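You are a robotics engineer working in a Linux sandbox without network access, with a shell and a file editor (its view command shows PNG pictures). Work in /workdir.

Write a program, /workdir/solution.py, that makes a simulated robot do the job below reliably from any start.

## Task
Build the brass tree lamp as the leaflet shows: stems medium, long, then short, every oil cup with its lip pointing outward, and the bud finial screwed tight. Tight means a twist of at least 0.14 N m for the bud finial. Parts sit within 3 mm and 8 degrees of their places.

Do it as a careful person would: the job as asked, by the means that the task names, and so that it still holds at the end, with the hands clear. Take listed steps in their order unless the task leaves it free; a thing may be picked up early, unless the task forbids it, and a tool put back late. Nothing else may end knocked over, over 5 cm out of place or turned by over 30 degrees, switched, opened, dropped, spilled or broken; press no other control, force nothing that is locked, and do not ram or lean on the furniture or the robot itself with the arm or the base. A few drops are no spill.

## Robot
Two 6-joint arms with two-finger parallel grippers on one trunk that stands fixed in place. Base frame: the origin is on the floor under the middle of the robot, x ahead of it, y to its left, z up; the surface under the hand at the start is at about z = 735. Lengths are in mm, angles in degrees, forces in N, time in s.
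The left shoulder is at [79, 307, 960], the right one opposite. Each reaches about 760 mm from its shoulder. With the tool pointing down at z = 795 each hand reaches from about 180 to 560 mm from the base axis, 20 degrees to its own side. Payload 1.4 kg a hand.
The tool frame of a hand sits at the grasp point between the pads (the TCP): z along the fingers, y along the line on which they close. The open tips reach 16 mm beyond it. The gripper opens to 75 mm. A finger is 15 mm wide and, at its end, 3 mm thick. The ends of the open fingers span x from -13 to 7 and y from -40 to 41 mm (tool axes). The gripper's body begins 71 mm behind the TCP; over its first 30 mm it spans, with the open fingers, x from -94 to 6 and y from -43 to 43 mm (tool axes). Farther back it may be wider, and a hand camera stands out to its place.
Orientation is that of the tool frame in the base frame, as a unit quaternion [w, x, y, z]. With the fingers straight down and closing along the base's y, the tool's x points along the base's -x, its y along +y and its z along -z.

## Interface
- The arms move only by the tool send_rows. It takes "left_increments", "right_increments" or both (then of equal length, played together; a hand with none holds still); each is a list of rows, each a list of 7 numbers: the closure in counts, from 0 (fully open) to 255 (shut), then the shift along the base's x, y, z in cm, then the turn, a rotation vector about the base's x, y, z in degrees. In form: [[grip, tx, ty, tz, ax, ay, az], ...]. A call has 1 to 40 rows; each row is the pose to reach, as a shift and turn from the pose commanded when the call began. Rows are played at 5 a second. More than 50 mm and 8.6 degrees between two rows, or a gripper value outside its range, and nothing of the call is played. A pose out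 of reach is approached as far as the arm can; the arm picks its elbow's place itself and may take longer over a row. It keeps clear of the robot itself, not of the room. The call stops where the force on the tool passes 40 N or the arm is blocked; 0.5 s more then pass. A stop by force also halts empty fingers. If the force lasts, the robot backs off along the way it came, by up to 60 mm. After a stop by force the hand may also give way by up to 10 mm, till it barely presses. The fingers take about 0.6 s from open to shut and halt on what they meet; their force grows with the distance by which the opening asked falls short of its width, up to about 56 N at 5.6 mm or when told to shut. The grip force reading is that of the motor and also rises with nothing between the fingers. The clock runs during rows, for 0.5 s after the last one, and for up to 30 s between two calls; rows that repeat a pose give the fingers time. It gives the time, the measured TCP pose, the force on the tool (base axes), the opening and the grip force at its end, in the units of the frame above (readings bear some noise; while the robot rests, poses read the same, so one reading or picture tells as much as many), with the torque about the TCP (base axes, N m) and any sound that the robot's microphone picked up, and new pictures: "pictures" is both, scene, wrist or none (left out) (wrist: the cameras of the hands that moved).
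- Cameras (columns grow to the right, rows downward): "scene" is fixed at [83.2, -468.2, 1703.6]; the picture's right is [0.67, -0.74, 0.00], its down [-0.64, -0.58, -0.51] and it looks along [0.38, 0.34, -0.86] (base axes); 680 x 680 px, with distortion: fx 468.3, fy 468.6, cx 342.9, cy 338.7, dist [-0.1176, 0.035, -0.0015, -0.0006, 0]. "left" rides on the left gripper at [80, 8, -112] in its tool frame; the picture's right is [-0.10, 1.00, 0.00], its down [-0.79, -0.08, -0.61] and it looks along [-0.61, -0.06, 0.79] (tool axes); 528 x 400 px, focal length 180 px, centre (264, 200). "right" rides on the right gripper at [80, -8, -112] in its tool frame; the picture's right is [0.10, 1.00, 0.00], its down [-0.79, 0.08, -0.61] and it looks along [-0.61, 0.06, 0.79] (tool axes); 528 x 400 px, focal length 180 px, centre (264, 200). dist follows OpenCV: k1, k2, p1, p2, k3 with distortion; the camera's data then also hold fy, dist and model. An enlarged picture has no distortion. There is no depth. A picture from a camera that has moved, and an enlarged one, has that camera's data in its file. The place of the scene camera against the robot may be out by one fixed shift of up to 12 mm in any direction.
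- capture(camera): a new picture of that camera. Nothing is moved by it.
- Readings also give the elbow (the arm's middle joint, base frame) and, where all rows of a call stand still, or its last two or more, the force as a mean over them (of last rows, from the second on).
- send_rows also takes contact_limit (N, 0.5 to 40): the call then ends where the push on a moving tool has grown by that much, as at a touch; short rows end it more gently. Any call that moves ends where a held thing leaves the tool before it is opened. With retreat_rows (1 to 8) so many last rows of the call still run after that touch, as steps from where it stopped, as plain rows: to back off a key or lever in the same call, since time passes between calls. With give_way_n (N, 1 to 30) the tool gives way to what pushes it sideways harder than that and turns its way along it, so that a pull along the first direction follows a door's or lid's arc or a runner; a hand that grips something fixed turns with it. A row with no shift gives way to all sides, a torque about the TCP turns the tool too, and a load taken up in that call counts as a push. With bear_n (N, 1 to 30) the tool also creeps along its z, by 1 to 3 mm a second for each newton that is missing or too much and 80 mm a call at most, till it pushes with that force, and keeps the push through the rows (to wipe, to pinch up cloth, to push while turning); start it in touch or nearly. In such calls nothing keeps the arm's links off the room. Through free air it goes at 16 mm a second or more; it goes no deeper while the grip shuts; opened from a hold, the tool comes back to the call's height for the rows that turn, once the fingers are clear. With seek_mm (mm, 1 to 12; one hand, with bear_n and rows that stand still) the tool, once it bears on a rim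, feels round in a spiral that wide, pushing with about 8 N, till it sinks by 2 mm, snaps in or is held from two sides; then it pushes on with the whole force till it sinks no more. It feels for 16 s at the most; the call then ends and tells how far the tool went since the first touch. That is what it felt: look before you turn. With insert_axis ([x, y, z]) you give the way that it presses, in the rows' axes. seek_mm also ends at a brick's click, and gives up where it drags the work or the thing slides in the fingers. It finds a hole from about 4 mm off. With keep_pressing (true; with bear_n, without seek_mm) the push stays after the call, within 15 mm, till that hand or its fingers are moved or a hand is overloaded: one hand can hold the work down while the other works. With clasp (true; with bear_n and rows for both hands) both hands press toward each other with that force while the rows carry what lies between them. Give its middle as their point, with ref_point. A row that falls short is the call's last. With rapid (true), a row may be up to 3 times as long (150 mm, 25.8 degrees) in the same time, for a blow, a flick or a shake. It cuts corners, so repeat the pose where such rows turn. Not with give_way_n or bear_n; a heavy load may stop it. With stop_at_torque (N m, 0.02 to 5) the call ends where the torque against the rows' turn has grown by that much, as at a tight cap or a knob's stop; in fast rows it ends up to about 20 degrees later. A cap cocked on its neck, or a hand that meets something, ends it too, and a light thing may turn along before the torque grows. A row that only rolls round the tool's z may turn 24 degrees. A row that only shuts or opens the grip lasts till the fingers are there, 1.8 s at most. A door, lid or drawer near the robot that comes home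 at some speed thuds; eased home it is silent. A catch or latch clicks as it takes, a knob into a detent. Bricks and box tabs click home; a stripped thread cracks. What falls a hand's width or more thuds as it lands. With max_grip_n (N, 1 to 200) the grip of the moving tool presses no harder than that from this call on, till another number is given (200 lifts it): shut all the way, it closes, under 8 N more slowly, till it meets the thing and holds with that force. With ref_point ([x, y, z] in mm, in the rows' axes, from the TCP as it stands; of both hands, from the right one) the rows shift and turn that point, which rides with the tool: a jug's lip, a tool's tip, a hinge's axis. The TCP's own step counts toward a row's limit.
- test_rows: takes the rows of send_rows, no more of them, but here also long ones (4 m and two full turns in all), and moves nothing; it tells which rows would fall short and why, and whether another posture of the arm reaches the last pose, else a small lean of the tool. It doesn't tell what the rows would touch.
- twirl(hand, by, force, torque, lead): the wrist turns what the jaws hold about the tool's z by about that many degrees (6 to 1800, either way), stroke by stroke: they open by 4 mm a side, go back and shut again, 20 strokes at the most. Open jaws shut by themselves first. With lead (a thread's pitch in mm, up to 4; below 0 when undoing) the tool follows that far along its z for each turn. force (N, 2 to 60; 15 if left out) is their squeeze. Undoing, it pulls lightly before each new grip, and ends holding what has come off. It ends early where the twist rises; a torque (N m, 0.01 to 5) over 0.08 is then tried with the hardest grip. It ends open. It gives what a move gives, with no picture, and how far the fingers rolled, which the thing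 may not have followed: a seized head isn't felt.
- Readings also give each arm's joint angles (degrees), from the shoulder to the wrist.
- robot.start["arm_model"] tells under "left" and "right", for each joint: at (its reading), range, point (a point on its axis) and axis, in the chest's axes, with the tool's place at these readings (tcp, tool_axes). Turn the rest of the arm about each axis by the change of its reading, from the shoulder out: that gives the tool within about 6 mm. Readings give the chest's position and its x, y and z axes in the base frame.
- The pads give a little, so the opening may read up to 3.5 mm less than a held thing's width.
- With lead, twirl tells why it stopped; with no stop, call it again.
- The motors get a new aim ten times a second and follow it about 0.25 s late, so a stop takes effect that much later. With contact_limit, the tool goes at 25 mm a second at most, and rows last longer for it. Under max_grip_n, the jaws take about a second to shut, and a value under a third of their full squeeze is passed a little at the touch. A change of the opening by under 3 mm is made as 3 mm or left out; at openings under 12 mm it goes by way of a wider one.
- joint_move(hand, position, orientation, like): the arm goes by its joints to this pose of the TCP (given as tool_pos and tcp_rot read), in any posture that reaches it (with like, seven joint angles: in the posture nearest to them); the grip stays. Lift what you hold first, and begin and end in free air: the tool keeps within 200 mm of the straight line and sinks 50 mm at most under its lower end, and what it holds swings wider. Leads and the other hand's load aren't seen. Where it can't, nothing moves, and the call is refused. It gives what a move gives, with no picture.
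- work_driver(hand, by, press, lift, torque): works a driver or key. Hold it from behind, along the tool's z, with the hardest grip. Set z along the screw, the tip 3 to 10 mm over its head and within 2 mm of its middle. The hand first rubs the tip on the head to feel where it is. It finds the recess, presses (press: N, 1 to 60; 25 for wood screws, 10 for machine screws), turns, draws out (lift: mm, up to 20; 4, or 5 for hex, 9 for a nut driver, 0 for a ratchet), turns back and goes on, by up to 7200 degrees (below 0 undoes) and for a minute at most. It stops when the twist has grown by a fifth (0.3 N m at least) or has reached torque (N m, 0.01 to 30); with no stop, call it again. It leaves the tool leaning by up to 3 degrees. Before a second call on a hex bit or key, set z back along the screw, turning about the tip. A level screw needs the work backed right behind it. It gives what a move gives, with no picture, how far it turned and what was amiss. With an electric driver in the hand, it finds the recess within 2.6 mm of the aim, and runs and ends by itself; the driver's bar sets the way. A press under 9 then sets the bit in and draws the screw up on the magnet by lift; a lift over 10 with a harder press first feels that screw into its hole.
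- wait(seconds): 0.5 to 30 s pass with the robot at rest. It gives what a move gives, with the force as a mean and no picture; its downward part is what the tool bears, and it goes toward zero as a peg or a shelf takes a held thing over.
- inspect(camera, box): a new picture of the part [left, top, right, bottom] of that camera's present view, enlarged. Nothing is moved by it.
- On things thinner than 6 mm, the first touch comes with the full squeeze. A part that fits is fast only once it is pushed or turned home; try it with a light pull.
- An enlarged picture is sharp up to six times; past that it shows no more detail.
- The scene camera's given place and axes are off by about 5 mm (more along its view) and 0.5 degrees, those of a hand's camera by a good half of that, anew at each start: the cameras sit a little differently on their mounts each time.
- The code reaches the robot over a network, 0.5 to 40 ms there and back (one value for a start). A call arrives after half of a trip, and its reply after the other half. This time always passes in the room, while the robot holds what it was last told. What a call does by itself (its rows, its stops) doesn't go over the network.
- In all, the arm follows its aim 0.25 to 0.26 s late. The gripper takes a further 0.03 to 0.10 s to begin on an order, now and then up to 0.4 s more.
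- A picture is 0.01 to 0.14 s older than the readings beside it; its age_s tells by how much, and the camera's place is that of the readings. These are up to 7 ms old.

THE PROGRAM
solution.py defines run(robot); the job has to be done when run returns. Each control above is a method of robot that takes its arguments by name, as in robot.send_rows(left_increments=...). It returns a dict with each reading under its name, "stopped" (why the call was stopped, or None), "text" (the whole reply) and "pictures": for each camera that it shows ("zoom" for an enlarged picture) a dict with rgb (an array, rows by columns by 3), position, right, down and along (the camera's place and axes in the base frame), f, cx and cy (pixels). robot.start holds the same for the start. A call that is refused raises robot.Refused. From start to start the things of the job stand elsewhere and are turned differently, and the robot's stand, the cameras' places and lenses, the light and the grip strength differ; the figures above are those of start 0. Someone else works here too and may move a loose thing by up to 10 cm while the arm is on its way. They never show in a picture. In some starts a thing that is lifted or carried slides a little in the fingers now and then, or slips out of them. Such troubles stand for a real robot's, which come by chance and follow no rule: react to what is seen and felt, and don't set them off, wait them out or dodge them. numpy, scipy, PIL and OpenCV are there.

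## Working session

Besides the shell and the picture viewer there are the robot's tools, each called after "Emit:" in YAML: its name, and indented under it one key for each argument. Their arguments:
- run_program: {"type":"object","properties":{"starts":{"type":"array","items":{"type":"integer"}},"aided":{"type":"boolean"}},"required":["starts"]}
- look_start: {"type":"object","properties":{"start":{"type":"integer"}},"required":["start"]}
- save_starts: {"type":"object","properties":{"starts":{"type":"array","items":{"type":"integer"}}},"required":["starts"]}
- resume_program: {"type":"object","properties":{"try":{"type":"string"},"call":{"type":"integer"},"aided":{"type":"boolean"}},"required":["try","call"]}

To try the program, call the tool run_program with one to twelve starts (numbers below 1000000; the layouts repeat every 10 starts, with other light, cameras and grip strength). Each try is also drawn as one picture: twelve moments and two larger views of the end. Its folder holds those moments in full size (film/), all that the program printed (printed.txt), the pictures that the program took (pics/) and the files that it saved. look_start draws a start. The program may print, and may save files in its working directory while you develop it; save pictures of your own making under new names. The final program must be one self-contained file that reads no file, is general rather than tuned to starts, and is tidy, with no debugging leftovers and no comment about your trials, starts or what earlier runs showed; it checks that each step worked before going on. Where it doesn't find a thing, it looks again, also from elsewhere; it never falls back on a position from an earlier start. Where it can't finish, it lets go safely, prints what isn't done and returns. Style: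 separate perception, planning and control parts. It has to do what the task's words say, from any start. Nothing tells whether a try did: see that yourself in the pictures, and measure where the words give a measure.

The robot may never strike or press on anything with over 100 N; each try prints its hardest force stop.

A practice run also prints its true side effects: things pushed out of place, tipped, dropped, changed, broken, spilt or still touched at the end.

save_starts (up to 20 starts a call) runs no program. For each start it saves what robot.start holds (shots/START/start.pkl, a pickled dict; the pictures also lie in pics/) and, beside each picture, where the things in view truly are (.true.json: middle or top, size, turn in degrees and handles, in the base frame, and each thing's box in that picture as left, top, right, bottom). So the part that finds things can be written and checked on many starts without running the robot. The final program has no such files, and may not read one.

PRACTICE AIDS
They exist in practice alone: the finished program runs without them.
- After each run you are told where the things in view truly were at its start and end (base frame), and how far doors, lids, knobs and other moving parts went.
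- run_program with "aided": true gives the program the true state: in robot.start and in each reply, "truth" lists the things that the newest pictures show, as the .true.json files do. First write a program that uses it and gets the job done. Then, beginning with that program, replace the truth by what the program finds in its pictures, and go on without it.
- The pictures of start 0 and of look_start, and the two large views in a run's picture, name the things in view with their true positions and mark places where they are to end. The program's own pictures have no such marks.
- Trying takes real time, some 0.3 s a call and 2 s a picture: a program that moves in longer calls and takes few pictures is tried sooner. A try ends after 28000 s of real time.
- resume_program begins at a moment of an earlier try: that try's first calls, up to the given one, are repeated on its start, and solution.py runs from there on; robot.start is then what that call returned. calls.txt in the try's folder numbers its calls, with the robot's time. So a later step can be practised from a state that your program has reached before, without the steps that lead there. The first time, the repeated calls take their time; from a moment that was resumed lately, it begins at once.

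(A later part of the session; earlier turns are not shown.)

```bash
cd /workdir; sed -n 1,330p dev/src/g_build.py
```

```text
class Handling:
    """Takes loose parts and sets them down."""

    def __init__(self, shop):
        self.shop, self.scene = shop, shop.scene

    def sees(self, arm, part, radius):
        """Measures a loose part from where the arm is; tells whether it lies within the radius."""
        picture = self.shop.picture(arm, np.vstack([part.points + way for way in ring(radius, 0, 4)]))
        seen = measured(picture, self.scene.settled(part), radius, resting_spread(part.pose, 1.5), self.shop.brass(part), 180 * (radius > 8))
        log('look', part.kind.name, '%.2f' % seen.match, twist_between(part.pose, seen.pose))  #dbg
        if seen.match > 0.55:
            part.pose = seen.pose
        return seen.match > 0.55

    def look_in_hand(self, arm):
        """Measures how the held part sits in the fingers."""
        load = arm.load
        picture = self.shop.picture(arm, np.vstack([load.points, load.points - 8 * UP]))
        load.pose = picture.eye.pose @ invert(arm.model.mount) @ arm.in_hand
        seen = measured(picture, load, 10, IN_HAND_SPREAD, self.shop.brass(), 15 * (load.kind is CUP))
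        in_hand = arm.model.mount @ invert(picture.eye.pose) @ seen.pose
        log('in hand', load.kind.name, '%.2f' % seen.match, twist_between(arm.in_hand, in_hand), 'width %.1f' % arm.opening)  #dbg
        if seen.match > 0.45:
            arm.in_hand = in_hand

    def above_ground(self, tool, opening):
        """The tool pose, lifted a little if its fingertips would graze the table or a board."""
        tips = np.vstack([apply(tool @ finger, np.vstack(FINGER_SECTIONS[:2])) for finger in finger_poses(opening)])
        return shift(0, 0, np.clip(max(self.scene.support(tip) + 2 - tip[2] for tip in tips), 0, 4)) @ tool

    def take(self, move):
        """Takes a loose part and lifts it."""
        arm, part, shop = move.arm, move.part, self.shop
        kind, height = part.kind, hover_height(part.pose)
        shop.last_seen = part.middle
        arm.set_opening(move.opening)
        shop.travel(arm, raised(part.pose @ move.grasp, height))
        overview = shop.learn_posture(arm)
        if not self.sees(arm, part, 15):
            shop.lose(part)
            raise Setback(f"the {kind.name} is not where it was")
        shop.mind_strays(overview)
        obstacles = self.scene.obstacles(part)
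        if best_placing(arm.model, obstacles, part.pose[None], invert(move.grasp), move.opening, [height]) is None:
            raise Setback(f"the {kind.name} needs another grasp")
        above = shift(0, 0, kind.radius + 8 if not kind.reach else 35)
        arm.slide(above @ part.pose @ move.grasp)
        if not self.sees(arm, part, 5):
            shop.lose(part)
            raise Setback(f"the {kind.name} is not under the hand")
        tool = self.above_ground(part.pose @ move.grasp, move.opening)
        arm.slide(above @ tool)
        if arm.slide(tool, speed=40, contact_limit=14) and norm(arm.tool[:3, 3] - tool[:3, 3]) > 5:
            raise Setback(f"the fingers met something on the way to the {kind.name}")
        in_hand = invert(arm.tool) @ part.pose
        arm.shut(CARRY_SQUEEZE)
        log('gripped', kind.name, 'width %.1f of %.1f' % (arm.opening, move.width), twist_between(tool, arm.tool))  #dbg
        if abs(arm.opening - move.width) > 5:
            shop.lose(part)
            arm.open(move.opening)
            raise Setback(f"the fingers did not close on the {kind.name}")
        self.scene.loose.remove(part)
        off_centre = apply(in_hand @ move.grasp, GRIP_POINT[None])[0, 1]
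        arm.held, arm.in_hand, arm.taken_from = kind, shift(0, -off_centre, 0) @ in_hand, part.pose
        arm.slide(raised(arm.tool, height))
        self.look_in_hand(arm)

    def set_down(self, arm, poses, falls=False):
        """Stands or lays the held part at the handiest of the poses; gives it, unless it falls over there."""
        kind, opening, shop = arm.held, min(arm.opening + 16, MAX_OPENING), self.shop
        pose = best_placing(arm.model, self.scene.obstacles(), poses, arm.in_hand, opening)
        if pose is None:
            raise Setback(f"no way to set the {kind.name} down")
        shop.travel(arm, raised(pose @ invert(arm.in_hand), HOVER_Z))
        shop.mind_strays(shop.learn_posture(arm))
        if any(cdist(stray, apply(pose, kind.points)).min() < 5 for stray in self.scene.strays) or \
                best_placing(arm.model, self.scene.obstacles(), pose[None], arm.in_hand, opening) is None:
            raise Setback(f"the spot for the {kind.name} is not free")
        for height in (45, 14):
            tool = shift(0, 0, height) @ pose @ invert(arm.in_hand)
            if arm.slide(tool) or norm((arm.tool - tool)[:3, 3]) > 6:
                raise Setback(f"something is in the way of the {kind.name}")
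        self.look_in_hand(arm)
        pose = nearest_equal(kind, pose, arm.load.pose)
        arm.slide(shift(0, 0, 8) @ pose @ invert(arm.in_hand), speed=40)
        arm.slide(shift(0, 0, -1) @ pose @ invert(arm.in_hand), speed=20)
        arm.relax()
        show_now(self.shop, arm, 'down')  #dbg
        part = Body.of(kind, pose)
        arm.open(opening)
        arm.slide(raised(arm.tool, HOVER_Z))
        if falls:
            self.shop.last_seen = part.middle
            return None
        self.scene.loose.append(part)
        self.sees(arm, part, 12)
        return part

    def put_down(self, arm):
        """Gets rid of the held part at any free spot: upright, or as it lay before, or else as little tilted as may be."""
        kind, obstacles, anyhow = arm.held, self.scene.obstacles(), LEVEL_GRIPS @ arm.in_hand
        spots = list(itertools.islice(free_spots(self.scene, obstacles, kind, [arm], 25), 4))
        steady = (np.eye(4), turn("y", 180.0 * kind.reversible), arm.taken_from)
        options = [(turn("z", AROUND) @ attitude, False) for attitude in steady]
        options += [(anyhow[tilt_of(anyhow) < most], True) for most in (10, 20, 40, 181)]
        for attitudes, falls in options:
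            if spots and len(attitudes):
                poses = np.concatenate([resting_at(kind, attitudes, spot + 2 * falls * UP) for spot in spots])
                if best_placing(arm.model, obstacles, poses, arm.in_hand, arm.opening + 16) is not None:
                    return self.set_down(arm, poses, falls)
        return self.set_down(arm, arm.taken_from[None])

    def fetch(self, parts, goal_costs, early=False):
        """Brings the handiest of the parts toward the builder's hand, by way of stops; tells whether it is there.

        early: the part is only to be brought to a stop.
        """
        name, shop = parts[0].kind.name, self.shop
        for _ in range(4):
            moves = [plan_move(self.scene, part, goal_costs, shop.builder, shop.helper, early) for part in parts]
            move = min(filter(None, moves), key=lambda move: move.cost, default=None)
            if move is None:
                for part in parts:
                    shop.lose(part)
                raise Setback(f"no way to take the {name}")
            log('MOVE', describe(move, move.part))  #dbg
            self.scene.failed_grasps.append(move.part.pose @ move.grasp)
            self.take(move)
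            self.scene.failed_grasps.pop()
            if move.stop is None:
                return True
            parts = [self.set_down(move.arm, move.part.kind.equals(move.stop), move.falls)]
            if early or move.falls:
                return False
        raise Setback(f"the {name} does not come to stand")


class Fitting:
    """Puts the part that the builder holds in its place on the lamp, and checks it there."""

    def __init__(self, shop, handling):
        self.shop, self.scene, self.handling = shop, shop.scene, handling
        self.builder, self.helper = shop.builder, shop.helper
        self.side_view = False
        self.unchecked = None

    def watch(self, target):
        """Brings the helper's camera to look across the builder's line of sight."""
        sight = bearing(target - self.builder.model.camera(self.builder.joints)[:3, 3])
        across = np.clip(wrap(sight + 160, 180) - 70, -110, -30)
        self.side_view = self.shop.view(self.helper, target, across, 50, 260, beside_other=True)

    def sight(self, base, place, part=None):
        """Measures a part, or else the held one, and the base that it goes on, as the builder's camera sees them."""
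        builder, shop = self.builder, self.shop
        points = np.vstack([(part or builder.load).points, ring(30, -35, 8) + (base.pose @ place)[:3, 3]])
        pictures = [shop.picture(builder, points)]
        tool = pictures[0].eye.pose @ invert(builder.model.mount)
        seen = Body.of(base.kind, base.pose, (1.5, 1.5, 4, 3, 3, 2) if base.kind.reach else (0.4, 0.4, 3, 3, 3, 2))
        stems = [stem for stem in self.scene.fitted if base.kind is FOOT and stem.kind.reversible and stem is not part]
        seen.pieces = seen.pieces + [apply(invert(base.pose) @ stem.pose, piece) for stem in stems for piece in stem.pieces]
        clutter = shop.brass(base, part, *stems)
        if part is None:
            load = Body.of(builder.held, tool @ builder.in_hand, IN_HAND_SPREAD)
        else:
            load = Body.of(part.kind, part.pose, (3, 3, 6, 3, 3, 2))
        way = shift(image_shift(pictures[0], seen, 8, clutter + [load]))
        seen.pose, load.pose = way @ seen.pose, way @ load.pose if part else load.pose
        fit(pictures, [load, seen], (12, 8, 5), clutter)
        if part and part.kind.folds:
            load.pose = load.pose @ best_turn(pictures, load, clutter + [seen])
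        if self.side_view:
            pictures.append(shop.picture(self.helper, points, (0.3, 0.3, 0.3, 5, 5, 5)))
            align_side_view(pictures[1], seen, load, pictures[0].eye, clutter)
        fit(pictures, [load, seen], (8, 6, 4, 3, 3), clutter)
        if part is None:
            log('sight %.2f %.2f' % (load.match, seen.match), twist_between(builder.in_hand, invert(tool) @ load.pose))  #dbg
            builder.in_hand = invert(tool) @ load.pose
        return load, seen

    def line_up(self, base, place):
        """Steers the held part to the place by sight; gives the base as it was seen."""
        builder, kind = self.builder, self.builder.held
        for tolerance in (0, 1.0, 1.3, 1.6, 2.0, 2.5):
            load, seen = self.sight(base, place)
            if min(load.match, seen.match) < 0.35:
                raise Setback(f"the {kind.name} and its place are not to be seen")
            goal = seen.pose @ place
            if not kind.folds:
                goal = shift(goal[:3, 3] - load.pose[:3, 3]) @ aligned(load.pose, goal[:3, 2])
            error = twist_between(load.pose, goal)
            log('line up', error, 'base', twist_between(base.pose, seen.pose))  #dbg
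            step = error * (0.6 if tolerance else 1.0)
            step[5] *= not tolerance or abs(error[5]) > 3
            tool = nudge(builder.load.pose, step) @ invert(builder.in_hand)
            builder.shift_aim(twist_between(builder.tool, tool), 15)
            if norm(error[3:5]) < tolerance and norm(error[:3]) < 1.5 * tolerance:
                return seen
        raise Setback(f"the {kind.name} does not line up")

    def insert(self, base, place, depth, slack):
        """Lines the held part up at a place, given in the frame of the base, and lowers it by the depth.

        It may fall short of that by the slack. Gives the base as it was seen.
        """
        builder, goal = self.builder, base.pose @ place
        self.shop.travel(builder, shift(0, 0, 22) @ goal @ invert(builder.in_hand))
        self.handling.look_in_hand(builder)
        builder.slide(shift(0, 0, 6) @ goal @ invert(builder.in_hand), 40)
        self.watch(goal[:3, 3])
        for _ in range(3):
            seen = self.line_up(base, place)
            down = -seen.pose[:3, 2]
            way = depth + (seen.pose @ place - builder.load.pose)[:3, 3] @ down
            went = builder.push(down * (way + 1), 18)
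            log('inserted %.1f of %.1f' % (went, way))  #dbg
            show_now(self.shop, builder, 'entered')  #dbg
            if went > way - slack:
                return seen
            builder.push(-down * (way + 1), 30)
        raise Setback(f"the {builder.held.name} does not go into its place")

    def over_rod(self, kind):
        """The heights through which the hand lowers a part down the rod."""
        top = self.scene.foot.pose[2, 3] + ROD_HEIGHT + kind.grip_height
        return [top + 30, top - 20, top - 70]

    def start_on_rod(self, depth, slack):
        """Brings the held part by the depth over the rod's end; gives the way down the rod."""
        builder, scene, kind = self.builder, self.scene, self.builder.held
        seat = best_placing(builder.model, scene.obstacles(), kind.equals(scene.seat(kind)), builder.in_hand,
                            builder.opening + 16, self.over_rod(kind))
        if seat is None:
            raise Setback(f"the {kind.name} does not sit well in the fingers")
        if seat[2, 2] < 0:
            seat, builder.in_hand = seat @ kind.flip, builder.in_hand @ kind.flip
        place = invert(scene.foot.pose) @ seat
        place[2, 3] = ROD_HEIGHT + HOVER_GAP
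        self.unchecked = scene.foot, Body.of(kind, scene.seat(kind))
        if kind is FINIAL:
            self.unchecked[1].pose = scene.foot.pose @ shift(0, 0, ROD_HEIGHT - depth)
        return -self.insert(scene.foot, place, HOVER_GAP + depth, slack).pose[:3, 2]

    def release(self):
        """Lets the held part go in its place, backs off and checks it."""
        base, part = self.unchecked
        self.builder.relax()
        show_now(self.shop, self.builder, 'seated')  #dbg
        self.builder.open(self.builder.opening + 16)
        self.scene.fitted.append(part)
        self.shop.withdraw(self.builder)
        if not self.check(base, part):
            self.unchecked = base, part
            raise Setback(f"the {part.kind.name} did not stay in its place")

    def thread(self):
        """Slides the held stem or crown down the rod."""
        builder, seat = self.builder, self.scene.seat(self.builder.held)
        down = self.start_on_rod(14, 4.0)
        for short, speed in ((16, 50), (4, 18)):
            builder.push(down * max(builder.load.pose[2, 3] - seat[2, 3] - short, 1), speed)
        self.release()

    def seat_cup(self, crown, socket):
        """Lowers the held cup into the socket; if the crown has crept round, the cup brings it back."""
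        builder, scene, place = self.builder, self.scene, invert(crown.pose) @ socket
        if best_placing(builder.model, scene.obstacles(), socket[None], builder.in_hand, builder.opening + 16,
                        [hover_height(socket)]) is None:
            raise Setback("the cup does not sit well in the fingers")
        self.unchecked = crown, Body.of(CUP, socket)
        depth = SOCKET_RIM - SOCKET_FLOOR + 6
        seen = self.insert(crown, shift(0, 0, depth) @ place, depth, 2.7)
        back = wrap(bearing(scene.seat(crown.kind)[:3, 0]) - bearing(seen.pose[:3, 0]), 360 / crown.kind.folds)
        back = np.clip(back, -20, 20) if abs(back) > 3 else 0.0
        log('crown back', back)  #dbg
        if back:
            builder.swing(seen.pose[:3, 3], back)
        scene.move_crown(crown, (turn("z", back) @ seen.pose)[:3, :3])
        self.unchecked[1].pose = crown.pose @ place
        self.release()

    def sightings(self, base, part, from_here):
        """The poses of a part on the lamp, measured against its base, from one side after the other."""
        builder, place = self.builder, invert(base.pose) @ part.pose
        outward = bearing(part.middle - builder.model.shoulder[:3, 3])
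        for azimuth in [None] * from_here + [0, 45, -45]:
            if azimuth is not None:
                self.side_view = False
                if not self.shop.view(builder, part.middle, outward + azimuth, 35 if part.kind is CUP else 50, 190):
                    continue
            seen, under = self.sight(base, place, part)
            log('CHECK', part.kind.name, '%.2f %.2f' % (seen.match, under.match), twist_between(place, invert(under.pose) @ seen.pose), 'base', twist_between(base.pose, under.pose))  #dbg
            if seen.match > 0.55:
                yield base.pose @ invert(under.pose) @ seen.pose if under.match > 0.5 else seen.pose

    def check(self, base, part, from_here=True):
        """Tells whether a fitted part sits well. One that does not counts as loose or, if unseen, as missing."""
        scene, pose = self.scene, None
        for pose in self.sightings(base, part, from_here):
            if sits_well(part, pose):
                if part.kind.reach:
                    scene.move_crown(part, pose[:3, :3])
                self.unchecked = None
                return True
        scene.fitted.remove(part)
        self.shop.last_seen, self.unchecked = part.middle, None
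        if pose is not None and part.kind is CUP:
            scene.loose.append(Body.of(CUP, pose))
        return False

    def review(self):
        """After a setback at the lamp: finds the foot again, and looks whether the part has dropped into its place."""
        base, part = self.unchecked
        offset = invert(base.pose) @ part.pose
        self.shop.find_foot()
        part.pose = base.pose @ offset
        if part not in self.scene.fitted and part.kind in self.shop.missing():
            self.scene.fitted.append(part)
        if part in self.scene.fitted:
            self.check(base, part, from_here=False)
        self.unchecked = None


class Screwing:
    """Screws the finial down the rod, stroke by stroke."""

    def __init__(self, shop, fitting):
        self.shop, self.scene, self.builder, self.fitting = shop, shop.scene, shop.builder, fitting
        self.loaded_steps = 0
```

```bash
cd /workdir; sed -n 331,600p dev/src/g_build.py; cat dev/src/e_control.py
```

```text
        self.finial = self.axis = self.midway = None

    def start(self):
        """Rests the held finial on the rod's end and gives it a first turn, so that the thread takes."""
        builder, fitting = self.builder, self.fitting
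        fitting.start_on_rod(THREAD_LEAD_IN, 3.0)
        builder.relax()
        builder.push(-UP, 18)
        fitting.side_view = False
        self.shop.park(self.shop.helper)
        point, aim = builder.load.pose[:3, 3], builder.model.tool(builder.aim)
        forward, _ = turning_range(builder.model, self.scene.obstacles(), aim, point, builder.opening + 16)
        log('first stroke', forward, _)  #dbg
        builder.swing(point, max(forward, -45), 0.5)
        fitting.release()

    def sight(self):
        """The way from where the finial is thought to be to where it is seen, and the gap under it."""
        stem, finial = self.scene.on_rod(SHORT), self.finial
        seen, under = self.fitting.sight(stem, invert(stem.pose) @ finial.pose, finial)
        log('finial seen %.2f %.2f' % (seen.match, under.match), (seen.pose - finial.pose)[:3, 3], 'gap %.1f' % (seen.pose[2, 3] - under.pose[2, 3] - SHORT.height))  #dbg
        if seen.match < 0.4:
            self.fitting.unchecked = self.scene.foot, finial
            raise Setback("the finial is not to be seen on the rod")
        return (seen.pose - finial.pose)[:3, 3], seen.pose[2, 3] - under.pose[2, 3] - SHORT.height

    def approach(self, obstacles):
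        """Brings the open hand round the finial, midway between the ends of a stroke."""
        builder = self.builder
        self.shop.park(self.shop.helper)
        tool = plan_screwing(builder.model, obstacles, self.finial, SCREW_OPENING)
        builder.set_opening(SCREW_OPENING + 10)
        self.shop.travel(builder, shift(clear_way(builder.model, obstacles, tool, SCREW_OPENING)) @ tool)
        builder.slide(tool, 60)
        way, _ = self.sight()
        self.midway, self.axis = shift(way) @ tool, self.finial.pose[:3, 3] + way + FINIAL.grip_height * UP

    def let_go(self, angle):
        """Opens the hand and swings it round the finial, till it stands at that angle from midway."""
        builder = self.builder
        builder.open(SCREW_OPENING)
        builder.swing(self.axis, angle - wrap(bearing(builder.tool[:3, 1]) - bearing(self.midway[:3, 1])))
        builder.slide(turn_about(self.axis, angle) @ self.midway, 30)

    def grip(self, angle):
        self.let_go(angle)
        self.builder.shut(SCREW_SQUEEZE)
        checkpoint(self.assembly, 'stroke')  #dbg
        if abs(self.builder.opening - FINIAL.grip_width) > 4:
            self.fitting.unchecked = self.scene.foot, self.finial
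            raise Setback("the fingers did not close on the finial")

    @property
    def way_left(self):
        return self.finial.pose[2, 3] - self.scene.seat(FINIAL)[2, 3]

    def stroke(self, first, last, **options):
        """Turns the finial from one angle of the hand to another; tells whether a rising twist stopped that.

        The soft arm follows the rod, so the way that the hand takes tells where the rod truly is.
        """
        builder, sink = self.builder, THREAD_PITCH * (first - last) / 360
        self.grip(first)
        start = builder.tool
        stopped = builder.swing(self.axis, last - first, sink + 0.4, **options)
        log('stroke', first, last, stopped and 'STOP', builder.lag, builder.reading('moment'), 'felt', (pivot_of(start, builder.tool, self.axis) - self.axis)[:2], 'left %.1f' % self.way_left, 'w %.1f' % builder.opening)  #dbg
        if stopped and "torque" not in stopped:
            raise Setback(f"the hand stopped in a stroke: {stopped}")
        if not stopped:
            down = shift(0, 0, -min(sink, self.way_left))
            self.finial.pose, self.midway = down @ self.finial.pose, down @ self.midway
            self.axis += min(abs(first - last) / 150, 0.7) * (pivot_of(start, builder.tool, self.axis) - self.axis)
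        return bool(stopped)

    def is_down(self):
        """Whether the finial has been turned far enough to be on the stem, or is seen to be."""
        if self.way_left < 3:
            return True
        self.let_go(0)
        return self.sight()[1] < 3.5

    def pull_tight(self, first, last):
        """Turns on in small steps till the twist is well over what is asked; tells whether it came to that.

        At not much more the pads slip and the loose foot turns, so the aim comes down as the steps add up.
        """
        twists = []
        self.grip(first)
        for _ in range(int(min(first - last, 60) / 3)):
            self.builder.swing(self.axis, -3.0)
            twists.append(self.builder.twist)
            log('  twist', self.builder.lag, self.builder.reading('moment'), 'w %.1f' % self.builder.opening, '%.2f' % twists[-1])  #dbg
            self.loaded_steps += twists[-1] > 0.1
            aim = np.interp(self.loaded_steps, (8, 15), (AIMED_TWIST, LEAST_TWIST))
            if len(twists) > 5 and np.mean(twists[-3:]) > aim:
                return True
        return False

    def screw_down(self, obstacles):
        """Makes strokes till the finial is tight. One that binds before it is down has started askew, and is undone."""
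        for number in range(MOST_STROKES):
            forward, back = turning_range(self.builder.model, obstacles, self.midway, self.axis, SCREW_OPENING)
            if back - forward < 30:
                raise Setback("there is no room to turn the finial")
            if not self.stroke(back if number or forward > -30 else 0, forward, stop_at_torque=SEATING_TORQUE):
                continue
            if not self.is_down():
                for _ in range(2):
                    self.stroke(forward, back)
            elif self.pull_tight(back, forward):
                return
        raise Setback("the finial does not come tight")

    def tighten(self):
        self.finial, self.fitting.side_view = self.scene.on_rod(FINIAL), False
        obstacles = self.scene.obstacles(self.finial)
        self.approach(obstacles)
        try:
            self.screw_down(obstacles)
        finally:
            self.let_go(0)
            self.shop.withdraw(self.builder)


class Assembly:
    """Goes through the leaflet's steps, and picks up the thread after each setback."""

    def __init__(self, robot):
        self.shop = Workshop(robot)
        self.scene, self.builder = self.shop.scene, self.shop.builder
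        self.handling = Handling(self.shop)
        self.fitting = Fitting(self.shop, self.handling)
        self.screwing = Screwing(self.shop, self.fitting)
        self.screwing.assembly = self  #dbg
        self.surveyed = self.tight = False

    def look_round(self):
        self.shop.get_bearings()
        self.shop.survey()
        self.surveyed = True

    def loose(self, kind):
        """The loose parts of a kind; missing ones are searched for first."""
        self.shop.search(kind)
        parts = [part for part in self.scene.loose if part.kind is kind]
        if not parts:
            raise Setback(f"no {kind.name} is to be found")
        return parts

    def rod_costs(self, kind):
        scene = self.scene
        return fitting_costs(self.builder.model, scene.obstacles(), kind, scene.seat(kind), self.fitting.over_rod(kind))

    def clear_behind(self):
        """Brings forward the parts to which the growing lamp would bar the way."""
        for kind in STACK[2:]:
            part = self.loose(kind)[0]
            if self.shop.arm_for(part.middle) is self.builder:
                now, later = (picking_costs(self.builder.model, scene.obstacles(part), part)[0].min()
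                              for scene in (self.scene, self.scene.finished()))
                log('behind', part.kind.name, now, later)  #dbg
                if later > now + 2:
                    self.handling.fetch([part], self.rod_costs(kind), early=True)

    def stack(self, kind):
        if kind is LOWER_CROWN:
            self.clear_behind()
        if self.handling.fetch(self.loose(kind), self.rod_costs(kind)):
            (self.screwing.start if kind is FINIAL else self.fitting.thread)()

    def hang_cup(self, crown):
        """Fills the farthest free socket; a cup that sits badly in one is set right first."""
        scene, cups = self.scene, self.loose(CUP)
        free = [socket for socket, cup in zip(sockets_of(crown), scene.cups_on(crown)) if cup is None]
        socket = max(free, key=lambda socket: norm(socket[:3, 3] - self.builder.model.shoulder[:3, 3]))
        for stray, near in itertools.product(cups, free):
            if norm(stray.middle - near[:3, 3]) < 40:
                socket, cups = near, [stray]
                self.fitting.unchecked = crown, Body.of(CUP, socket)
        costs = fitting_costs(self.builder.model, scene.obstacles(cups[0]), CUP, socket, [hover_height(socket)])
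        if self.handling.fetch(cups, costs):
            self.fitting.seat_cup(crown, socket)

    def tighten(self):
        self.screwing.tighten()
        self.tight = True

    def steps_left(self):
        """The steps that are not done, in their order, as (description, action)."""
        if not self.surveyed:
            yield "finding the parts", self.look_round
        for kind in STACK:
            part = self.scene.on_rod(kind)
            if part is None:
                yield f"fitting the {kind.name}", functools.partial(self.stack, kind)
            for _ in range(self.scene.cups_on(part).count(None) if part else kind.folds):
                yield f"setting a cup on the {kind.name}", functools.partial(self.hang_cup, part)
        if not self.tight:
            yield "tightening the finial", self.tighten

    def free_hands(self):
        """Brings both hands, empty, into free air. A part that is on the rod already is let go there."""
        shop, scene = self.shop, self.scene
        for arm in shop.arms:
            if arm.closure == 255 and (not arm.held or scene.round_rod(arm.load)):
                shop.last_seen = arm.tool[:3, 3]
                arm.open(arm.opening + 16)
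            if grip_z(arm.tool) < HOVER_Z - 5 and not scene.near_rod(arm.tool[:3, 3]):
                arm.slide(raised(arm.tool, HOVER_Z))
            elif not arm.held and scene.obstacles().clearance(arm.shells(arm.joints[None]))[0] < 10:
                shop.withdraw(arm)
            if arm.held:
                self.handling.put_down(arm)

    def build(self):
        """Works till the lamp is done, or till many tries in a row bring it no farther."""
        fewest, tries = np.inf, 0
        while steps := list(self.steps_left()):
            fewest, tries = min(fewest, len(steps)), 0 if len(steps) < fewest else tries + 1
            if tries > MOST_TRIES:
                return
            description, action = steps[0]
            checkpoint(self, description)  #dbg
            try:
                if self.surveyed:
                    self.free_hands()
                    self.shop.examine_strays()
                    if tries and tries % 4 == 0 and self.scene.on_rod(FINIAL) is None:
                        self.shop.survey()
                (self.fitting.review if self.fitting.unchecked else action)()
            except (Setback, ValueError) as setback:
                print(f"Setback in {description}: {setback}")
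                log('SETBACK', setback, '' if isinstance(setback, Setback) else traceback.format_exc())  #dbg

    def leave(self):
        """Lets go of whatever is held and takes both hands away from the lamp."""
        for action in (self.free_hands, self.free_hands, *(functools.partial(self.shop.park, arm) for arm in self.shop.arms)):
            try:
                action()
            except (Setback, ValueError) as setback:
                print(f"Setback in taking the hands away: {setback}")


def run(robot):
    robot = Spy(robot)  #dbg
    assembly = Assembly(robot)
    assembly = resumed(robot, assembly)  #dbg
    assembly.build()
    assembly.leave()
    undone = list(dict.fromkeys(description for description, _ in assembly.steps_left()))
    print("Not done: " + "; ".join(undone) if undone else "The lamp is built and the finial is tight.")
# ======================================================================================
# Control: one arm with its gripper and camera
# ======================================================================================

ROWS_PER_SECOND = 5
WRIST_STIFFNESS = 0.14  # N m for each degree by which the hand trails its aim


class Setback(Exception):
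    """A step did not work out; the job looks again and goes on from what it finds."""


def camera_pose(shot):
    axes = np.array([shot["right"], shot["down"], shot["along"]]).T
    return make_pose(Rotation.from_matrix(axes).as_matrix(), shot["position"])


class Arm:
    """Plays paths of joints as rows, works the gripper and takes pictures."""

    def __init__(self, robot, side):
        self.robot, self.side, self.reply = robot, side, robot.start
        self.commanded = self.read_pose
        self.read_mount = invert(self.commanded) @ camera_pose(robot.start["pictures"][side])
        shoulder = np.r_[robot.start["arm_model"][side]["point"][0][:2], robot.start["chest position"][2]]
        self.model = ArmModel(shoulder, self.read_mount)
        self.closure, self.squeeze = 0.0, 200.0
        self.held = self.in_hand = self.taken_from = None

    def reading(self, name):
        return np.asarray(self.reply[f"{self.side}_{name}"], float)

    @property
    def read_pose(self):
        return make_pose(Rotation.from_quat(np.roll(self.reading("tcp_rot"), -1)).as_matrix(), self.reading("tool_pos"))

    @property
    def joints(self):
        return self.model.read_joints(self.read_pose)

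    @property
    def aim(self):
        return self.model.read_joints(self.commanded)

    @property
    def tool(self):
        return self.model.tool(self.joints)

    @property
    def opening(self):
        return float(self.reading("gripper_width"))

    @property
    def load(self):
        """The held part, where it is thought to be."""
        return Body.of(self.held, self.tool @ self.in_hand)

    def shells(self, joints):
        shells = self.model.shells(joints, self.opening)
        return shells + [(shells[0][0] @ self.in_hand, self.held.shell)] if self.held else shells

    @property
    def lag(self):
        """The twist from the aim to the tool. The joints are soft, so it tells of loads and touches."""
        return twist_between(self.commanded, self.read_pose)

    @property
    def twist(self):
        """The torque against a clockwise turn: the mean of what the motors and the soft wrist tell, as each is rough."""
        return (self.reading("moment")[2] + WRIST_STIFFNESS * self.lag[2]) / 2

    def play(self, rows_of_joints, **options):
        """Sends one row for each posture; gives why the robot stopped early, or None."""
        poses = self.model.read_pose(np.asarray(rows_of_joints))
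        for first in range(0, len(poses), 40):
            batch = poses[first:first + 40]
            twists = twist_between(self.commanded, batch)
            rows = np.c_[np.full(len(twists), self.closure), twists[:, 3:] / 10, twists[:, :3]]
            try:
                self.reply = self.robot.send_rows(**{f"{self.side}_increments": rows.tolist()}, pictures="none",
                                                  max_grip_n=self.squeeze, **options)
            except self.robot.Refused as refusal:
                raise Setback(f"the robot refused a move: {refusal}") from refusal
            stopped = self.reply["stopped"] or ("out of reach" if "out of reach" in self.reply["text"] else None)
            self.commanded = self.read_pose if stopped else batch[-1]
            if self.held and (self.opening < 10 or "left the tool" in (stopped or "")):
                kind, self.held = self.held, None
                raise Setback(f"the {kind.name} slipped out of the fingers")
            if stopped:
                return stopped
        return None

    def trust_reading(self):
        """With an empty hand in free air and no joint at its end, a lag means that the robot aims elsewhere than reckoned."""
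        size = max(norm(self.lag[3:]) / 2.8, norm(self.lag[:3]) / 0.9)
        if not self.held and size > 1 and self.model.leeway(self.aim) > 8:
            self.commanded = nudge(self.commanded, min(0.8, 1.6 / size) * self.lag)

    def follow(self, path, speed=170.0, **options):
        """Moves along a path of joints at that speed (mm/s), easing in and out."""
        dense = np.vstack([np.linspace(a, b, int(np.abs(a - b).max()) + 2) for a, b in zip(path, path[1:])])
        poses = self.model.read_pose(dense)
        steps = twist_between(poses[:-1], poses[1:])
        turns = np.maximum(norm(steps[:, :3]), np.abs(np.diff(dense, axis=0)).max(1) * 0.8)
        effort = np.r_[0, np.cumsum(np.maximum(norm(steps[:, 3:]) * ROWS_PER_SECOND / speed, turns / 7.8) + 1e-9)]
        count = int(effort[-1]) + 2
        pace = np.minimum(np.minimum(np.arange(count) + 0.5, np.arange(count)[::-1] + 0.5), 1.0)
        marks = np.cumsum(pace) / pace.sum() * effort[-1]
        return self.play(np.stack([np.interp(marks, effort, column) for column in dense.T], 1), **options)

    def _move_through(self, path, speed, **options):
        if self.model.leeway(path).min() < min(self.model.leeway(path[0]), 0) - 0.5:
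            raise Setback("a pose is out of reach")
        return self.follow(path, speed, **options)

    def aim_at(self, tool, speed, **options):
        """Moves the aim of the tool to a pose in a straight line."""
        return self._move_through(straight_path(self.model, self.model.tool(self.aim), tool), speed, **options)

    def slide(self, tool, speed=90.0, **options):
        """Moves the tool to a pose in a straight line; the arm's droop under a load is made up for."""
        droop = twist_between(self.model.tool(self.aim), self.tool) if self.held else np.zeros(6)
        return self.aim_at(nudge(tool, -droop), speed, **options)

    def shift_aim(self, twist, speed):
        return self.aim_at(nudge(self.model.tool(self.aim), twist), speed)

    def push(self, way, speed):
        """Moves the aim along a way; gives how far the tool came along it."""
        start = self.tool
        self.shift_aim(np.r_[0, 0, 0, way], speed)
        return (self.tool - start)[:3, 3] @ way / norm(way)

    def swing(self, point, angle, sink=0.0, **options):
        """Turns the aim about the upright line through the point, and lowers it on the way."""
        shares = np.linspace(0, 1, int(abs(angle) / 3) + 2)
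        tools = shift(0.0, 0.0, -sink * shares) @ turn_about(point, angle * shares) @ self.model.tool(self.aim)
        return self._move_through(self.model.joints_for(tools), 90.0, **options)

    def relax(self):
        """Hands the load over to what it rests on, so that the hand will not spring up when it opens."""
        self.aim_at(self.tool, 25.0)
        if norm(self.lag[3:]) > 2:
            self.aim_at(self.tool, 25.0)

    def set_opening(self, opening):
        """The fingers go to this opening during the next move."""
        self.closure = float(np.clip(255 * (1 - opening / MAX_OPENING), 0, 255))

    def open(self, opening):
        self.set_opening(opening)
        self.held = None
        self.play([self.aim] * 2)

    def shut(self, squeeze):
        self.closure, self.squeeze = 255.0, squeeze
        self.play([self.aim] * 3)

    def shoot(self, window=None):
        """A picture of the whole view or of a window in it, as (rgb, focal length, centre, joints)."""
        if window is None:
            shot = self.robot.capture(camera=self.side)["pictures"][self.side]
        else:
            shot = self.robot.inspect(camera=self.side, box=[int(edge) for edge in window])["pictures"]["zoom"]
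        joints = self.model.read_joints(camera_pose(shot) @ invert(self.read_mount))
        return np.asarray(shot["rgb"]), shot["f"], (shot["cx"] - 0.5, shot["cy"] - 0.5), joints
```

```bash
cd /workdir; grep -n "class ArmModel" -A 110 dev/src/b_models.py; cat dev/r6.py; cat dev/par.sh; cat /tmp/ev8*.txt | tail
```

```text
150:class ArmModel:
151-    """Kinematics of one arm, with the errors that lie between its readings and the truth."""
152-
153-    ERROR_SPREAD = np.array([0.6, 1.0, 2.0, 25, 25, 10] + [2.0] * 6 + [0.3] * 3 + [1.0] * 3)
154-
155-    def __init__(self, shoulder, mount):
156-        self.shoulder, self.mount = shift(shoulder), mount
157-        self.sightings = []
158-        self.errors = np.zeros(18)
159-        self._use(self.errors)
160-
161-    def _use(self, errors):
162-        self.base = nudge(self.shoulder, errors[:6])
163-        self.offsets = errors[6:12]
164-        self.flange = nudge(np.eye(4), errors[12:])
165-
166-    def read_joints(self, read_pose):
167-        return solve_joints(invert(self.shoulder) @ read_pose)
168-
169-    def read_pose(self, joints):
170-        return self.shoulder @ link_poses(joints)[2]
171-
172-    def links(self, joints):
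173-        forearm, wrist, tool = link_poses(joints + self.offsets)
174-        return self.base @ forearm, self.base @ wrist, self.base @ tool @ self.flange
175-
176-    def tool(self, joints):
177-        return self.links(joints)[2]
178-
179-    def camera(self, joints):
180-        return self.tool(joints) @ self.mount
181-
182-    def shells(self, joints, opening):
183-        forearm, wrist, tool = self.links(joints)
184-        return hand_shells(tool, opening) + [(wrist, WRIST), (forearm, LOWER_ARM)]
185-
186-    def joints_for(self, tool):
187-        return solve_joints(invert(self.base) @ tool @ invert(self.flange)) - self.offsets
188-
189-    @staticmethod
190-    def leeway(joints):
191-        """Degrees left to the nearest joint limit; negative where out of reach. A stretched arm bends its wrist less."""
192-        wrist_room = 91 - 140 / np.maximum(joints[..., 2] - FOREARM_BEND, 1) - joints[..., 3]
193-        room = np.minimum(joints - JOINT_LOW, JOINT_HIGH - joints).min(-1)
194-        return np.nan_to_num(np.minimum(room, wrist_room), nan=-90.0)
195-
196-    def learn(self, joints, camera, covariance):
197-        """Takes in one measured camera pose and fits the errors to all of them."""
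198-        covariance = covariance + np.diag([0.12] * 3 + [0.7] * 3) ** 2
199-        self.sightings.append((joints, camera, np.linalg.cholesky(np.linalg.inv(covariance)).T))
200-        all_joints, cameras, weights = (np.array(column) for column in zip(*self.sightings))
201-
202-        def misfit(scaled):
203-            self._use(scaled * self.ERROR_SPREAD)
204-            return np.r_[scaled, (weights @ twist_between(self.camera(all_joints), cameras)[..., None]).ravel()]
205-
206-        best = least_squares(misfit, self.errors / self.ERROR_SPREAD, loss="soft_l1", f_scale=3.0,
207-                             ftol=1e-3, max_nfev=20)
208-        self.errors = best.x * self.ERROR_SPREAD
209-        self._use(self.errors)
210-
211-
import re,glob,numpy as np
rows=[]
for f in sorted(glob.glob('/workdir/runs/0*/log.txt')):
    run=f.split('/')[3]
    if run[:3] not in('017','018','019','020'): continue
    Q={}
    for l in open(f.replace('log.txt','moves.txt')):
        m=re.match(r'\[(\d+) .*?\] (\w) .* q \[(.*?)\]',l); Q[int(m[1])]=(m[2],np.array(m[3].replace('.',' ').split(),float))
    for l in open(f):
        m=re.match(r'\[(\d+) .*learn_posture \[(.*?)\] \[(.*?)\]',l)
        if m and int(m[1])-1 in Q:
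            s,q=Q[int(m[1])-1]; ma=np.array(m[2].split(),float); tw=np.array(m[3].split(),float)
            if q[2]<33 or ma.max()<.5: rows.append((q[2],run[-2:],m[1],s,q,ma,tw))
for r in sorted(rows,key=lambda r:r[0]): print(*r[1:])
#!/bin/bash
# par.sh script: runs it on two halves of the recorded runs
cd /workdir/dev
python3 $1 017_start21 017_start22 018_start30 018_start31 018_start33 019_start42 019_start45 019_start47 > /tmp/p1.txt 2>&1 &
python3 $1 017_start25 017_start29 018_start34 018_start36 018_start38 019_start43 019_start48 019_start49 > /tmp/p2.txt 2>&1
wait; cat /tmp/p1.txt /tmp/p2.txt | cut -c1-170
```

```bash
cd /workdir; cat /tmp/p1.txt /tmp/p2.txt | cut -c1-170 | tail -40; python3 dev/r6.py | cut -c1-170 | head -70; sed -n 108,149p dev/src/b_models.py
```

```text
21 bud finial t90 d9 true 0.86 other ('bud finial', 't130 0.85')
21 four-armed cro t0 d207 true 0.00 other ('long stem', 't88 0.60')
22 short lamp ste t90 d4 true 0.83 other ('bud finial', 't71 0.74')
22 bud finial t90 d6 true 0.77 other ('bud finial', 't136 0.71')
30 brass oil cup t55 d6 true 0.74 other ('medium stem', 't0 0.63')
31 bud finial t90 d8 true 0.86 other ('bud finial', 't130 0.84')
31 short lamp ste t90 d6 true 0.78 other ('bud finial', 't125 0.71')
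33 four-armed cro t0 d214 true 0.00 other ('bud finial', 't90 0.55')
42 brass oil cup t0 d4 true 0.95 other ('oil cup', 't53 0.84')
42 three-armed cr t0 d20 true 0.84 other ('short stem', 't0 0.74')
42 short lamp ste t90 d4 true 0.87 other ('bud finial', 't107 0.79')
42 bud finial t90 d6 true 0.78 other ('bud finial', 't136 0.71')
42 bud finial t90 d185 true 0.00 other ('long stem', 't84 0.49')
45 brass oil cup t56 d3 true 0.75 other ('medium stem', 't0 0.68')
47 medium lamp st t75 d1 true 0.79 other ('medium stem', 't0 0.72')
47 bud finial t127 d11 true 0.81 other ('bud finial', 't128 0.87')
107 true mean 0.88 min 0.00 margin mean 0.22 [-0.6  -0.55 -0.49 -0.05  0.01  0.02  0.06  0.07  0.07  0.07  0.08  0.08]
25 brass oil cup t56 d4 true 0.74 other ('medium stem', 't0 0.67')
29 brass oil cup t56 d4 true 0.75 other ('medium stem', 't0 0.64')
29 short lamp ste t0 d5 true 0.93 other ('bud finial', 't0 0.82')
34 brass oil cup t43 d4 true 0.78 other ('oil cup', 't0 0.68')
34 bud finial t90 d3 true 0.83 other ('bud finial', 't114 0.74')
36 bud finial t90 d6 true 0.81 other ('bud finial', 't112 0.70')
49 brass oil cup t56 d3 true 0.75 other ('medium stem', 't0 0.64')
49 three-armed cr t0 d42 true 0.00 other ('short stem', 't0 0.80')
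105 true mean 0.90 min 0.00 margin mean 0.24 [-0.8   0.07  0.09  0.1   0.11  0.11  0.11  0.12  0.12  0.12  0.13  0.13]
56 662 r [14. 61. 24. 73. 12. 23.] [0.08 0.09 0.05] [-0.18  0.01 -0.16  0.85 -1.57 -1.38]
30 1222 r [-22.  60.  25.  75.  17.  41.] [0.94 0.   0.  ] [ 0.03  0.   -0.07 -0.25  0.15 -0.18]
30 1302 r [-22.  60.  25.  75.  17.  40.] [0.93 0.   0.  ] [-0.11 -0.39  0.04  2.93 -0.43  1.41]
29 412 l [-7. 58. 26. 71. 11. 26.] [0.92 0.96 0.93] [-0.28 -0.08  0.23 -4.72  0.84 -2.18]
33 693 r [-42.  58.  26.  69. -19. -39.] [0.9  0.   0.77] [ 0.36  0.27  0.01  0.8   5.21 -5.57]
36 929 r [-0. 62. 26. 75.  7. 61.] [0.23 0.   0.08] [-0.26  0.06 -0.01 -1.54 -2.9   0.78]
36 2095 l [-20.  60.  26.  85.   3. -62.] [0.89 0.97 0.  ] [-0.23 -0.49 -0.34 -2.84  1.2   0.25]
22 328 l [-16.  58.  27.  68. -15. -68.] [0.   0.89 0.  ] [ 0.21  0.27 -0.04 -3.02  0.81 -0.32]
30 1062 r [-22.  58.  27.  74.  17.  40.] [0.93 0.   0.  ] [ 0.1  -0.    0.03  0.08  0.83 -0.33]
30 1263 l [-40.  60.  27.  76. -22.  23.] [0.93 0.96 0.79] [-0.13  0.23 -0.01 -0.38  2.72 -0.07]
38 1179 l [-21.  58.  27.  85. -13.   5.] [0.06 0.18 0.24] [-0.86  0.07  0.   -0.72 -5.78 -1.8 ]
48 171 r [48. 76. 27. 21. -5. -8.] [0.   0.75 0.  ] [-0.29 -0.26  0.27  0.73 -0.13  2.  ]
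25 641 r [31. 58. 28. 67. 14. 63.] [0.89 0.83 0.93] [-0.16 -0.09  0.31 -0.99 -1.93 -0.29]
30 988 r [ 26.  69.  28.  81.   9. -54.] [0.78 0.82 0.79] [ 0.2  -0.08 -0.01 -2.43 -1.27 -0.99]
33 666 r [-15.  55.  28.  78.  10.  37.] [0.02 0.   0.  ] [-0.07  0.2  -0.05 -1.37 -0.54 -0.13]
33 678 r [22. 55. 28. 78. 10. 37.] [0.48 0.31 0.2 ] [-0.55  0.34 -0.61 -0.82 -5.98 -1.9 ]
36 1294 r [-15.  56.  28.  84.  -9. -35.] [0.81 0.27 0.81] [-0.2   0.    0.09 -0.48  2.31 -1.15]
38 146 r [48. 76. 28. 21. -5. -9.] [0.   0.69 0.  ] [-0.69 -0.3   0.31  1.83 -2.76  0.23]
25 623 r [31. 58. 29. 67. 13. 63.] [0.84 0.81 0.92] [-0.14  0.1   0.44 -1.91 -2.28 -0.23]
25 629 r [31. 57. 29. 66. 14. 63.] [0.86 0.72 0.92] [-0.04  0.14  0.24 -2.29 -2.64 -1.35]
25 635 r [31. 58. 29. 67. 13. 63.] [0.87 0.78 0.93] [-0.05 -0.05  0.15 -1.21 -2.63 -0.2 ]
30 1379 r [-3. 56. 29. 79.  9. 78.] [0.93 0.   0.76] [-0.13 -0.04 -0.02 -0.85 -0.87 -1.86]
36 139 r [20. 73. 29. 55. 52. 89.] [0.04 0.   0.84] [-0.65 -1.25  0.38  4.21  3.89  7.95]
25 644 r [ 28.  59.  30.  68.  -1. -61.] [0.96 0.9  0.9 ] [ 0.26  0.12  0.16  0.23 -1.06 -1.21]
25 656 r [ 28.  59.  30.  68.  -1. -61.] [0.96 0.93 0.9 ] [ 0.24  0.21  0.17 -0.25 -0.39 -0.75]
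25 686 r [ 28.  60.  30.  68.  -1. -61.] [0.96 0.93 0.88] [ 0.34  0.07  0.05  0.86 -0.71 -1.06]
29 409 l [-15.  56.  30.  67. -11. -17.] [0.   0.92 0.  ] [ 0.01  0.46  0.11 -3.49  0.43 -1.92]
30 1142 r [-22.  57.  30.  72.  18.  40.] [0.94 0.   0.  ] [ 0.12  0.12  0.17 -0.58  1.19 -0.8 ]
30 1234 r [21. 54. 30. 82.  9. 38.] [0.93 0.93 0.88] [ 0.46  0.16  0.3  -0.87 -2.92  2.02]
30 1428 r [-16.  55.  30.  82. -12. -35.] [0.94 0.23 0.8 ] [-0.13  0.02  0.09  0.19  1.81 -0.61]
33 830 r [22. 54. 30. 77.  9. 38.] [0.51 0.35 0.22] [-0.3   0.51 -0.74 -3.64 -5.87  1.95]
36 74 r [-3. 55. 30. 77.  8. 62.] [0.94 0.   0.93] [-0.09 -0.53  0.23  2.95 -0.03  3.39]
36 1166 r [-15.  55.  30.  83.  -9. -35.] [0.82 0.31 0.73] [ 0.05 -0.07  0.23 -0.43  1.28 -1.86]
36 1593 l [-20.  58.  30.  83.   3. -62.] [0.92 0.97 0.  ] [-0.13 -0.05 -0.36 -4.56  1.9  -1.17]
36 1797 l [-20.  58.  30.  83.   3. -61.] [0.9  0.97 0.  ] [-0.07 -0.03 -0.34 -3.89  1.5  -0.97]
36 1833 r [-15.  55.  30.  82.  -9. -35.] [0.82 0.3  0.79] [-0.02 -0.08  0.13 -0.32  1.1  -1.33]
36 1964 l [-20.  58.  30.  83.   3. -62.] [0.91 0.97 0.  ] [-0.04 -0.07 -0.36 -3.81  1.54 -1.23]
36 2037 r [17. 66. 30. 67.  7. 59.] [0.8  0.   0.84] [-0.19  0.23  0.19 -1.89 -0.46 -2.05]
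38 1100 l [-21.  56.  30.  84. -12.   5.] [0.04 0.37 0.18] [ 0.14  0.51 -0.22 -1.48 -8.46 -6.15]
38 1255 r [36. 64. 30. 78. 14. 10.] [0.94 0.88 0.9 ] [ 0.22 -0.29  0.21 -2.76 -1.8  -0.52]
38 1279 r [ -0.  58.  30.  78. -22.  23.] [0.94 0.   0.89] [-0.15 -0.27 -0.03  1.28 -0.76  0.15]
43 60 r [-5. 52. 30. 78. -9. 18.] [0.89 0.76 0.7 ] [-0.01  0.62 -0.43 -2.89  1.31 -1.59]
48 74 r [ 5. 56. 30. 77.  5. 60.] [0.94 0.   0.9 ] [-0.27 -0.67 -0.29  3.31  0.31  2.26]
48 80 r [ 3. 66. 30. 69.  9. 72.] [0.96 0.   0.93] [-0.22  0.15  0.05 -3.88  1.26 -1.26]
53 61 r [-18.  55.  30.  80. -11.  46.] [0.91 0.   0.94] [ 0.21  0.23  0.38 -2.75 -0.52 -2.43]
59 854 r [-11.  52.  30.  83.  -2.  33.] [0.95 0.   0.89] [-0.07  0.21  0.13 -0.52  0.4  -0.76]
21 167 r [-33.  53.  31.  78.  -7. -20.] [0.85 0.   0.69] [-0.04 -0.02 -0.11  0.39  1.14 -1.42]
25 668 r [ 28.  59.  31.  68.  -1. -61.] [0.96 0.91 0.88] [ 0.23  0.15  0.11  0.47 -1.09 -1.34]
25 680 r [ 28.  59.  31.  68.  -1. -61.] [0.96 0.92 0.88] [ 0.27  0.13  0.06  0.47 -1.27 -0.69]
30 995 r [21. 55. 31. 81.  9. 38.] [0.94 0.93 0.93] [ 0.08  0.18 -0.03 -1.93 -2.63  2.99]
30 1103 l [-40.  58.  31.  74. -22.  23.] [0.92 0.96 0.82] [-0.1   0.26  0.01 -0.41  2.71 -0.36]
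30 1183 l [-40.  58.  31.  74. -22.  23.] [0.93 0.96 0.81] [-0.11  0.27 -0.02 -0.19  2.26 -0.22]
30 1317 r [ 23.  55.  31.  84.  -2. -57.] [0.9  0.89 0.63] [ 0.23  0.09  0.24 -0.58 -0.52 -1.55]
31 415 r [-18.  66.  31.  68.   9.  34.] [0.95 0.   0.  ] [ 0.14 -0.02 -0.07  0.37  0.71  0.05]
36 154 r [19. 71. 31. 53. 49. 84.] [0.93 0.   0.93] [ 0.24  0.14  0.03 -1.64 -0.34  2.94]
36 956 r [-15.  55.  31.  82.  -9. -35.] [0.8  0.26 0.78] [ 0.21 -0.04  0.34 -0.47  0.61 -2.05]
36 1202 r [-26.  56.  31.  76.  -4. -59.] [0.84 0.8  0.78] [ 0.08 -0.14  0.11 -0.73  2.73 -1.2 ]
36 1431 r [-17.  61.  31.  82. -28.  32.] [0.91 0.   0.8 ] [-0.07  0.11  0.1   0.14  0.33 -2.05]
36 1468 l [-20.  58.  31.  82.   3. -61.] [0.92 0.97 0.  ] [-0.11 -0.01 -0.39 -3.73  1.76 -0.63]
36 1538 r [-15.  54.  31.  82.  -9. -35.] [0.79 0.31 0.76] [-0.02 -0.17  0.19 -0.53  1.31 -1.81]
36 1541 r [17. 66. 31. 66.  7. 60.] [0.78 0.   0.86] [-0.17  0.31  0.27 -2.09 -1.25 -2.87]
36 1724 l [-20.  58.  31.  82.   3. -62.] [0.91 0.97 0.  ] [ 0.01  0.03 -0.37 -4.74  1.81 -1.27]
36 1909 r [-15.  54.  31.  81.  -9. -35.] [0.82 0.24 0.8 ] [-0.23 -0.1   0.11 -0.21  2.64 -1.16]
36 1912 r [17. 65. 31. 66.  7. 60.] [0.79 0.   0.84] [-0.23  0.25  0.18 -1.64 -0.94 -2.9 ]
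36 1927 r [-17.  61.  31.  83. -27.  32.] [0.9 0.  0.8] [-0.11  0.09  0.    0.27  0.78 -1.55]
38 1234 r [ 28.  62.  31.  70.  14. -70.] [0.89 0.34 0.65] [ 0.1   0.1   0.25 -1.7   0.06 -1.52]
50 57 r [-12.  53.  31.  84.  -3.  49.] [0.89 0.   0.92] [-0.11  0.28  0.2  -0.6  -0.26 -2.15]
56 668 r [-13.  63.  31.  75.  -3.  60.] [0.97 0.   0.9 ] [-0.07 -0.02  0.23 -2.68  0.5  -0.91]
56 683 r [15. 67. 31. 54. 25. 36.] [0.88 0.   0.  ] [-0.03  0.21 -0.12 -2.94 -0.22 -1.11]
59 632 r [-10.  52.  31.  82.  -2.  33.] [0.95 0.   0.9 ] [ 0.01  0.23  0.11 -0.16  0.37 -0.14]
CAMERA_PIECES = [box((-15, 80), (-6, 6), (-130, -118)),
                 np.vstack([box([x], (-22, 22), [z]) for x, z in ((76, -122), (92, -103), (107, -118), (91, -137))])]
FINGER, HAND, CAMERA = Shell(FINGER_PIECES), Shell(HAND_PIECES), Shell(CAMERA_PIECES)
WRIST = Shell([box((-105, 35), (-40, 40), (-45, 39)), box((-43, 43), (-43, 43), (-117, -40))])
LOWER_ARM = Shell([box((-56, 42), (-44, 44), (-FOREARM, 0))])


def finger_poses(opening):
    """Both fingers in the tool frame; the second is the mirror image of the first."""
    return [np.diag([1.0, side, 1.0, 1.0]) @ shift(0.0, np.asarray(opening) / 2, 0.0) for side in (1, -1)]


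def hand_shells(tool, opening):
    return [(tool, HAND), (tool, CAMERA)] + [(tool @ finger, FINGER) for finger in finger_poses(opening)]


def link_poses(joints):
    """Poses of forearm, wrist and tool in the shoulder's frame."""
    q = np.moveaxis(np.asarray(joints, float), -1, 0)
    elbow = turn("z", q[0]) @ shift(20, 0, 0) @ turn("y", q[1]) @ shift(0, 0, UPPER_ARM)
    forearm = elbow @ turn("y", q[2] - FOREARM_BEND) @ shift(0, 0, FOREARM)
    wrist = forearm @ turn("y", q[3] + FOREARM_BEND) @ shift(0, 0, WRIST_LINK)
    return forearm, wrist, wrist @ turn("x", q[4]) @ turn("z", q[5]) @ shift(WRIST_TO_TCP)


def solve_joints(tool):
    """Elbow-up joints for tool poses in the shoulder's frame; NaN where out of reach."""
    wrist = tool[..., :3, 3] - tool[..., :3, :3] @ WRIST_TO_TCP
    yaw = bearing(wrist)
    axes = turn("z", -yaw) @ tool
    pitch = np.arctan2(axes[..., 0, 2], axes[..., 2, 2]) % (2 * np.pi)
    out = norm(wrist[..., :2]) - 20 - WRIST_LINK * np.sin(pitch)
    high = wrist[..., 2] - WRIST_LINK * np.cos(pitch)
    cosine = (out ** 2 + high ** 2 - UPPER_ARM ** 2 - FOREARM ** 2) / (2 * UPPER_ARM * FOREARM)
    bend = np.arccos(np.where(np.abs(cosine) <= 1, cosine, np.nan))
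    lean = np.arctan2(out, high) - np.arctan2(FOREARM * np.sin(bend), UPPER_ARM + FOREARM * cosine)
    elbow = bend + np.radians(FOREARM_BEND)
    rest = [lean, elbow, pitch - lean - elbow, -np.arcsin(axes[..., 1, 2].clip(-1, 1)),
            np.arctan2(axes[..., 1, 0], axes[..., 1, 1])]
    return np.stack([yaw, *np.degrees(rest)], -1)
```

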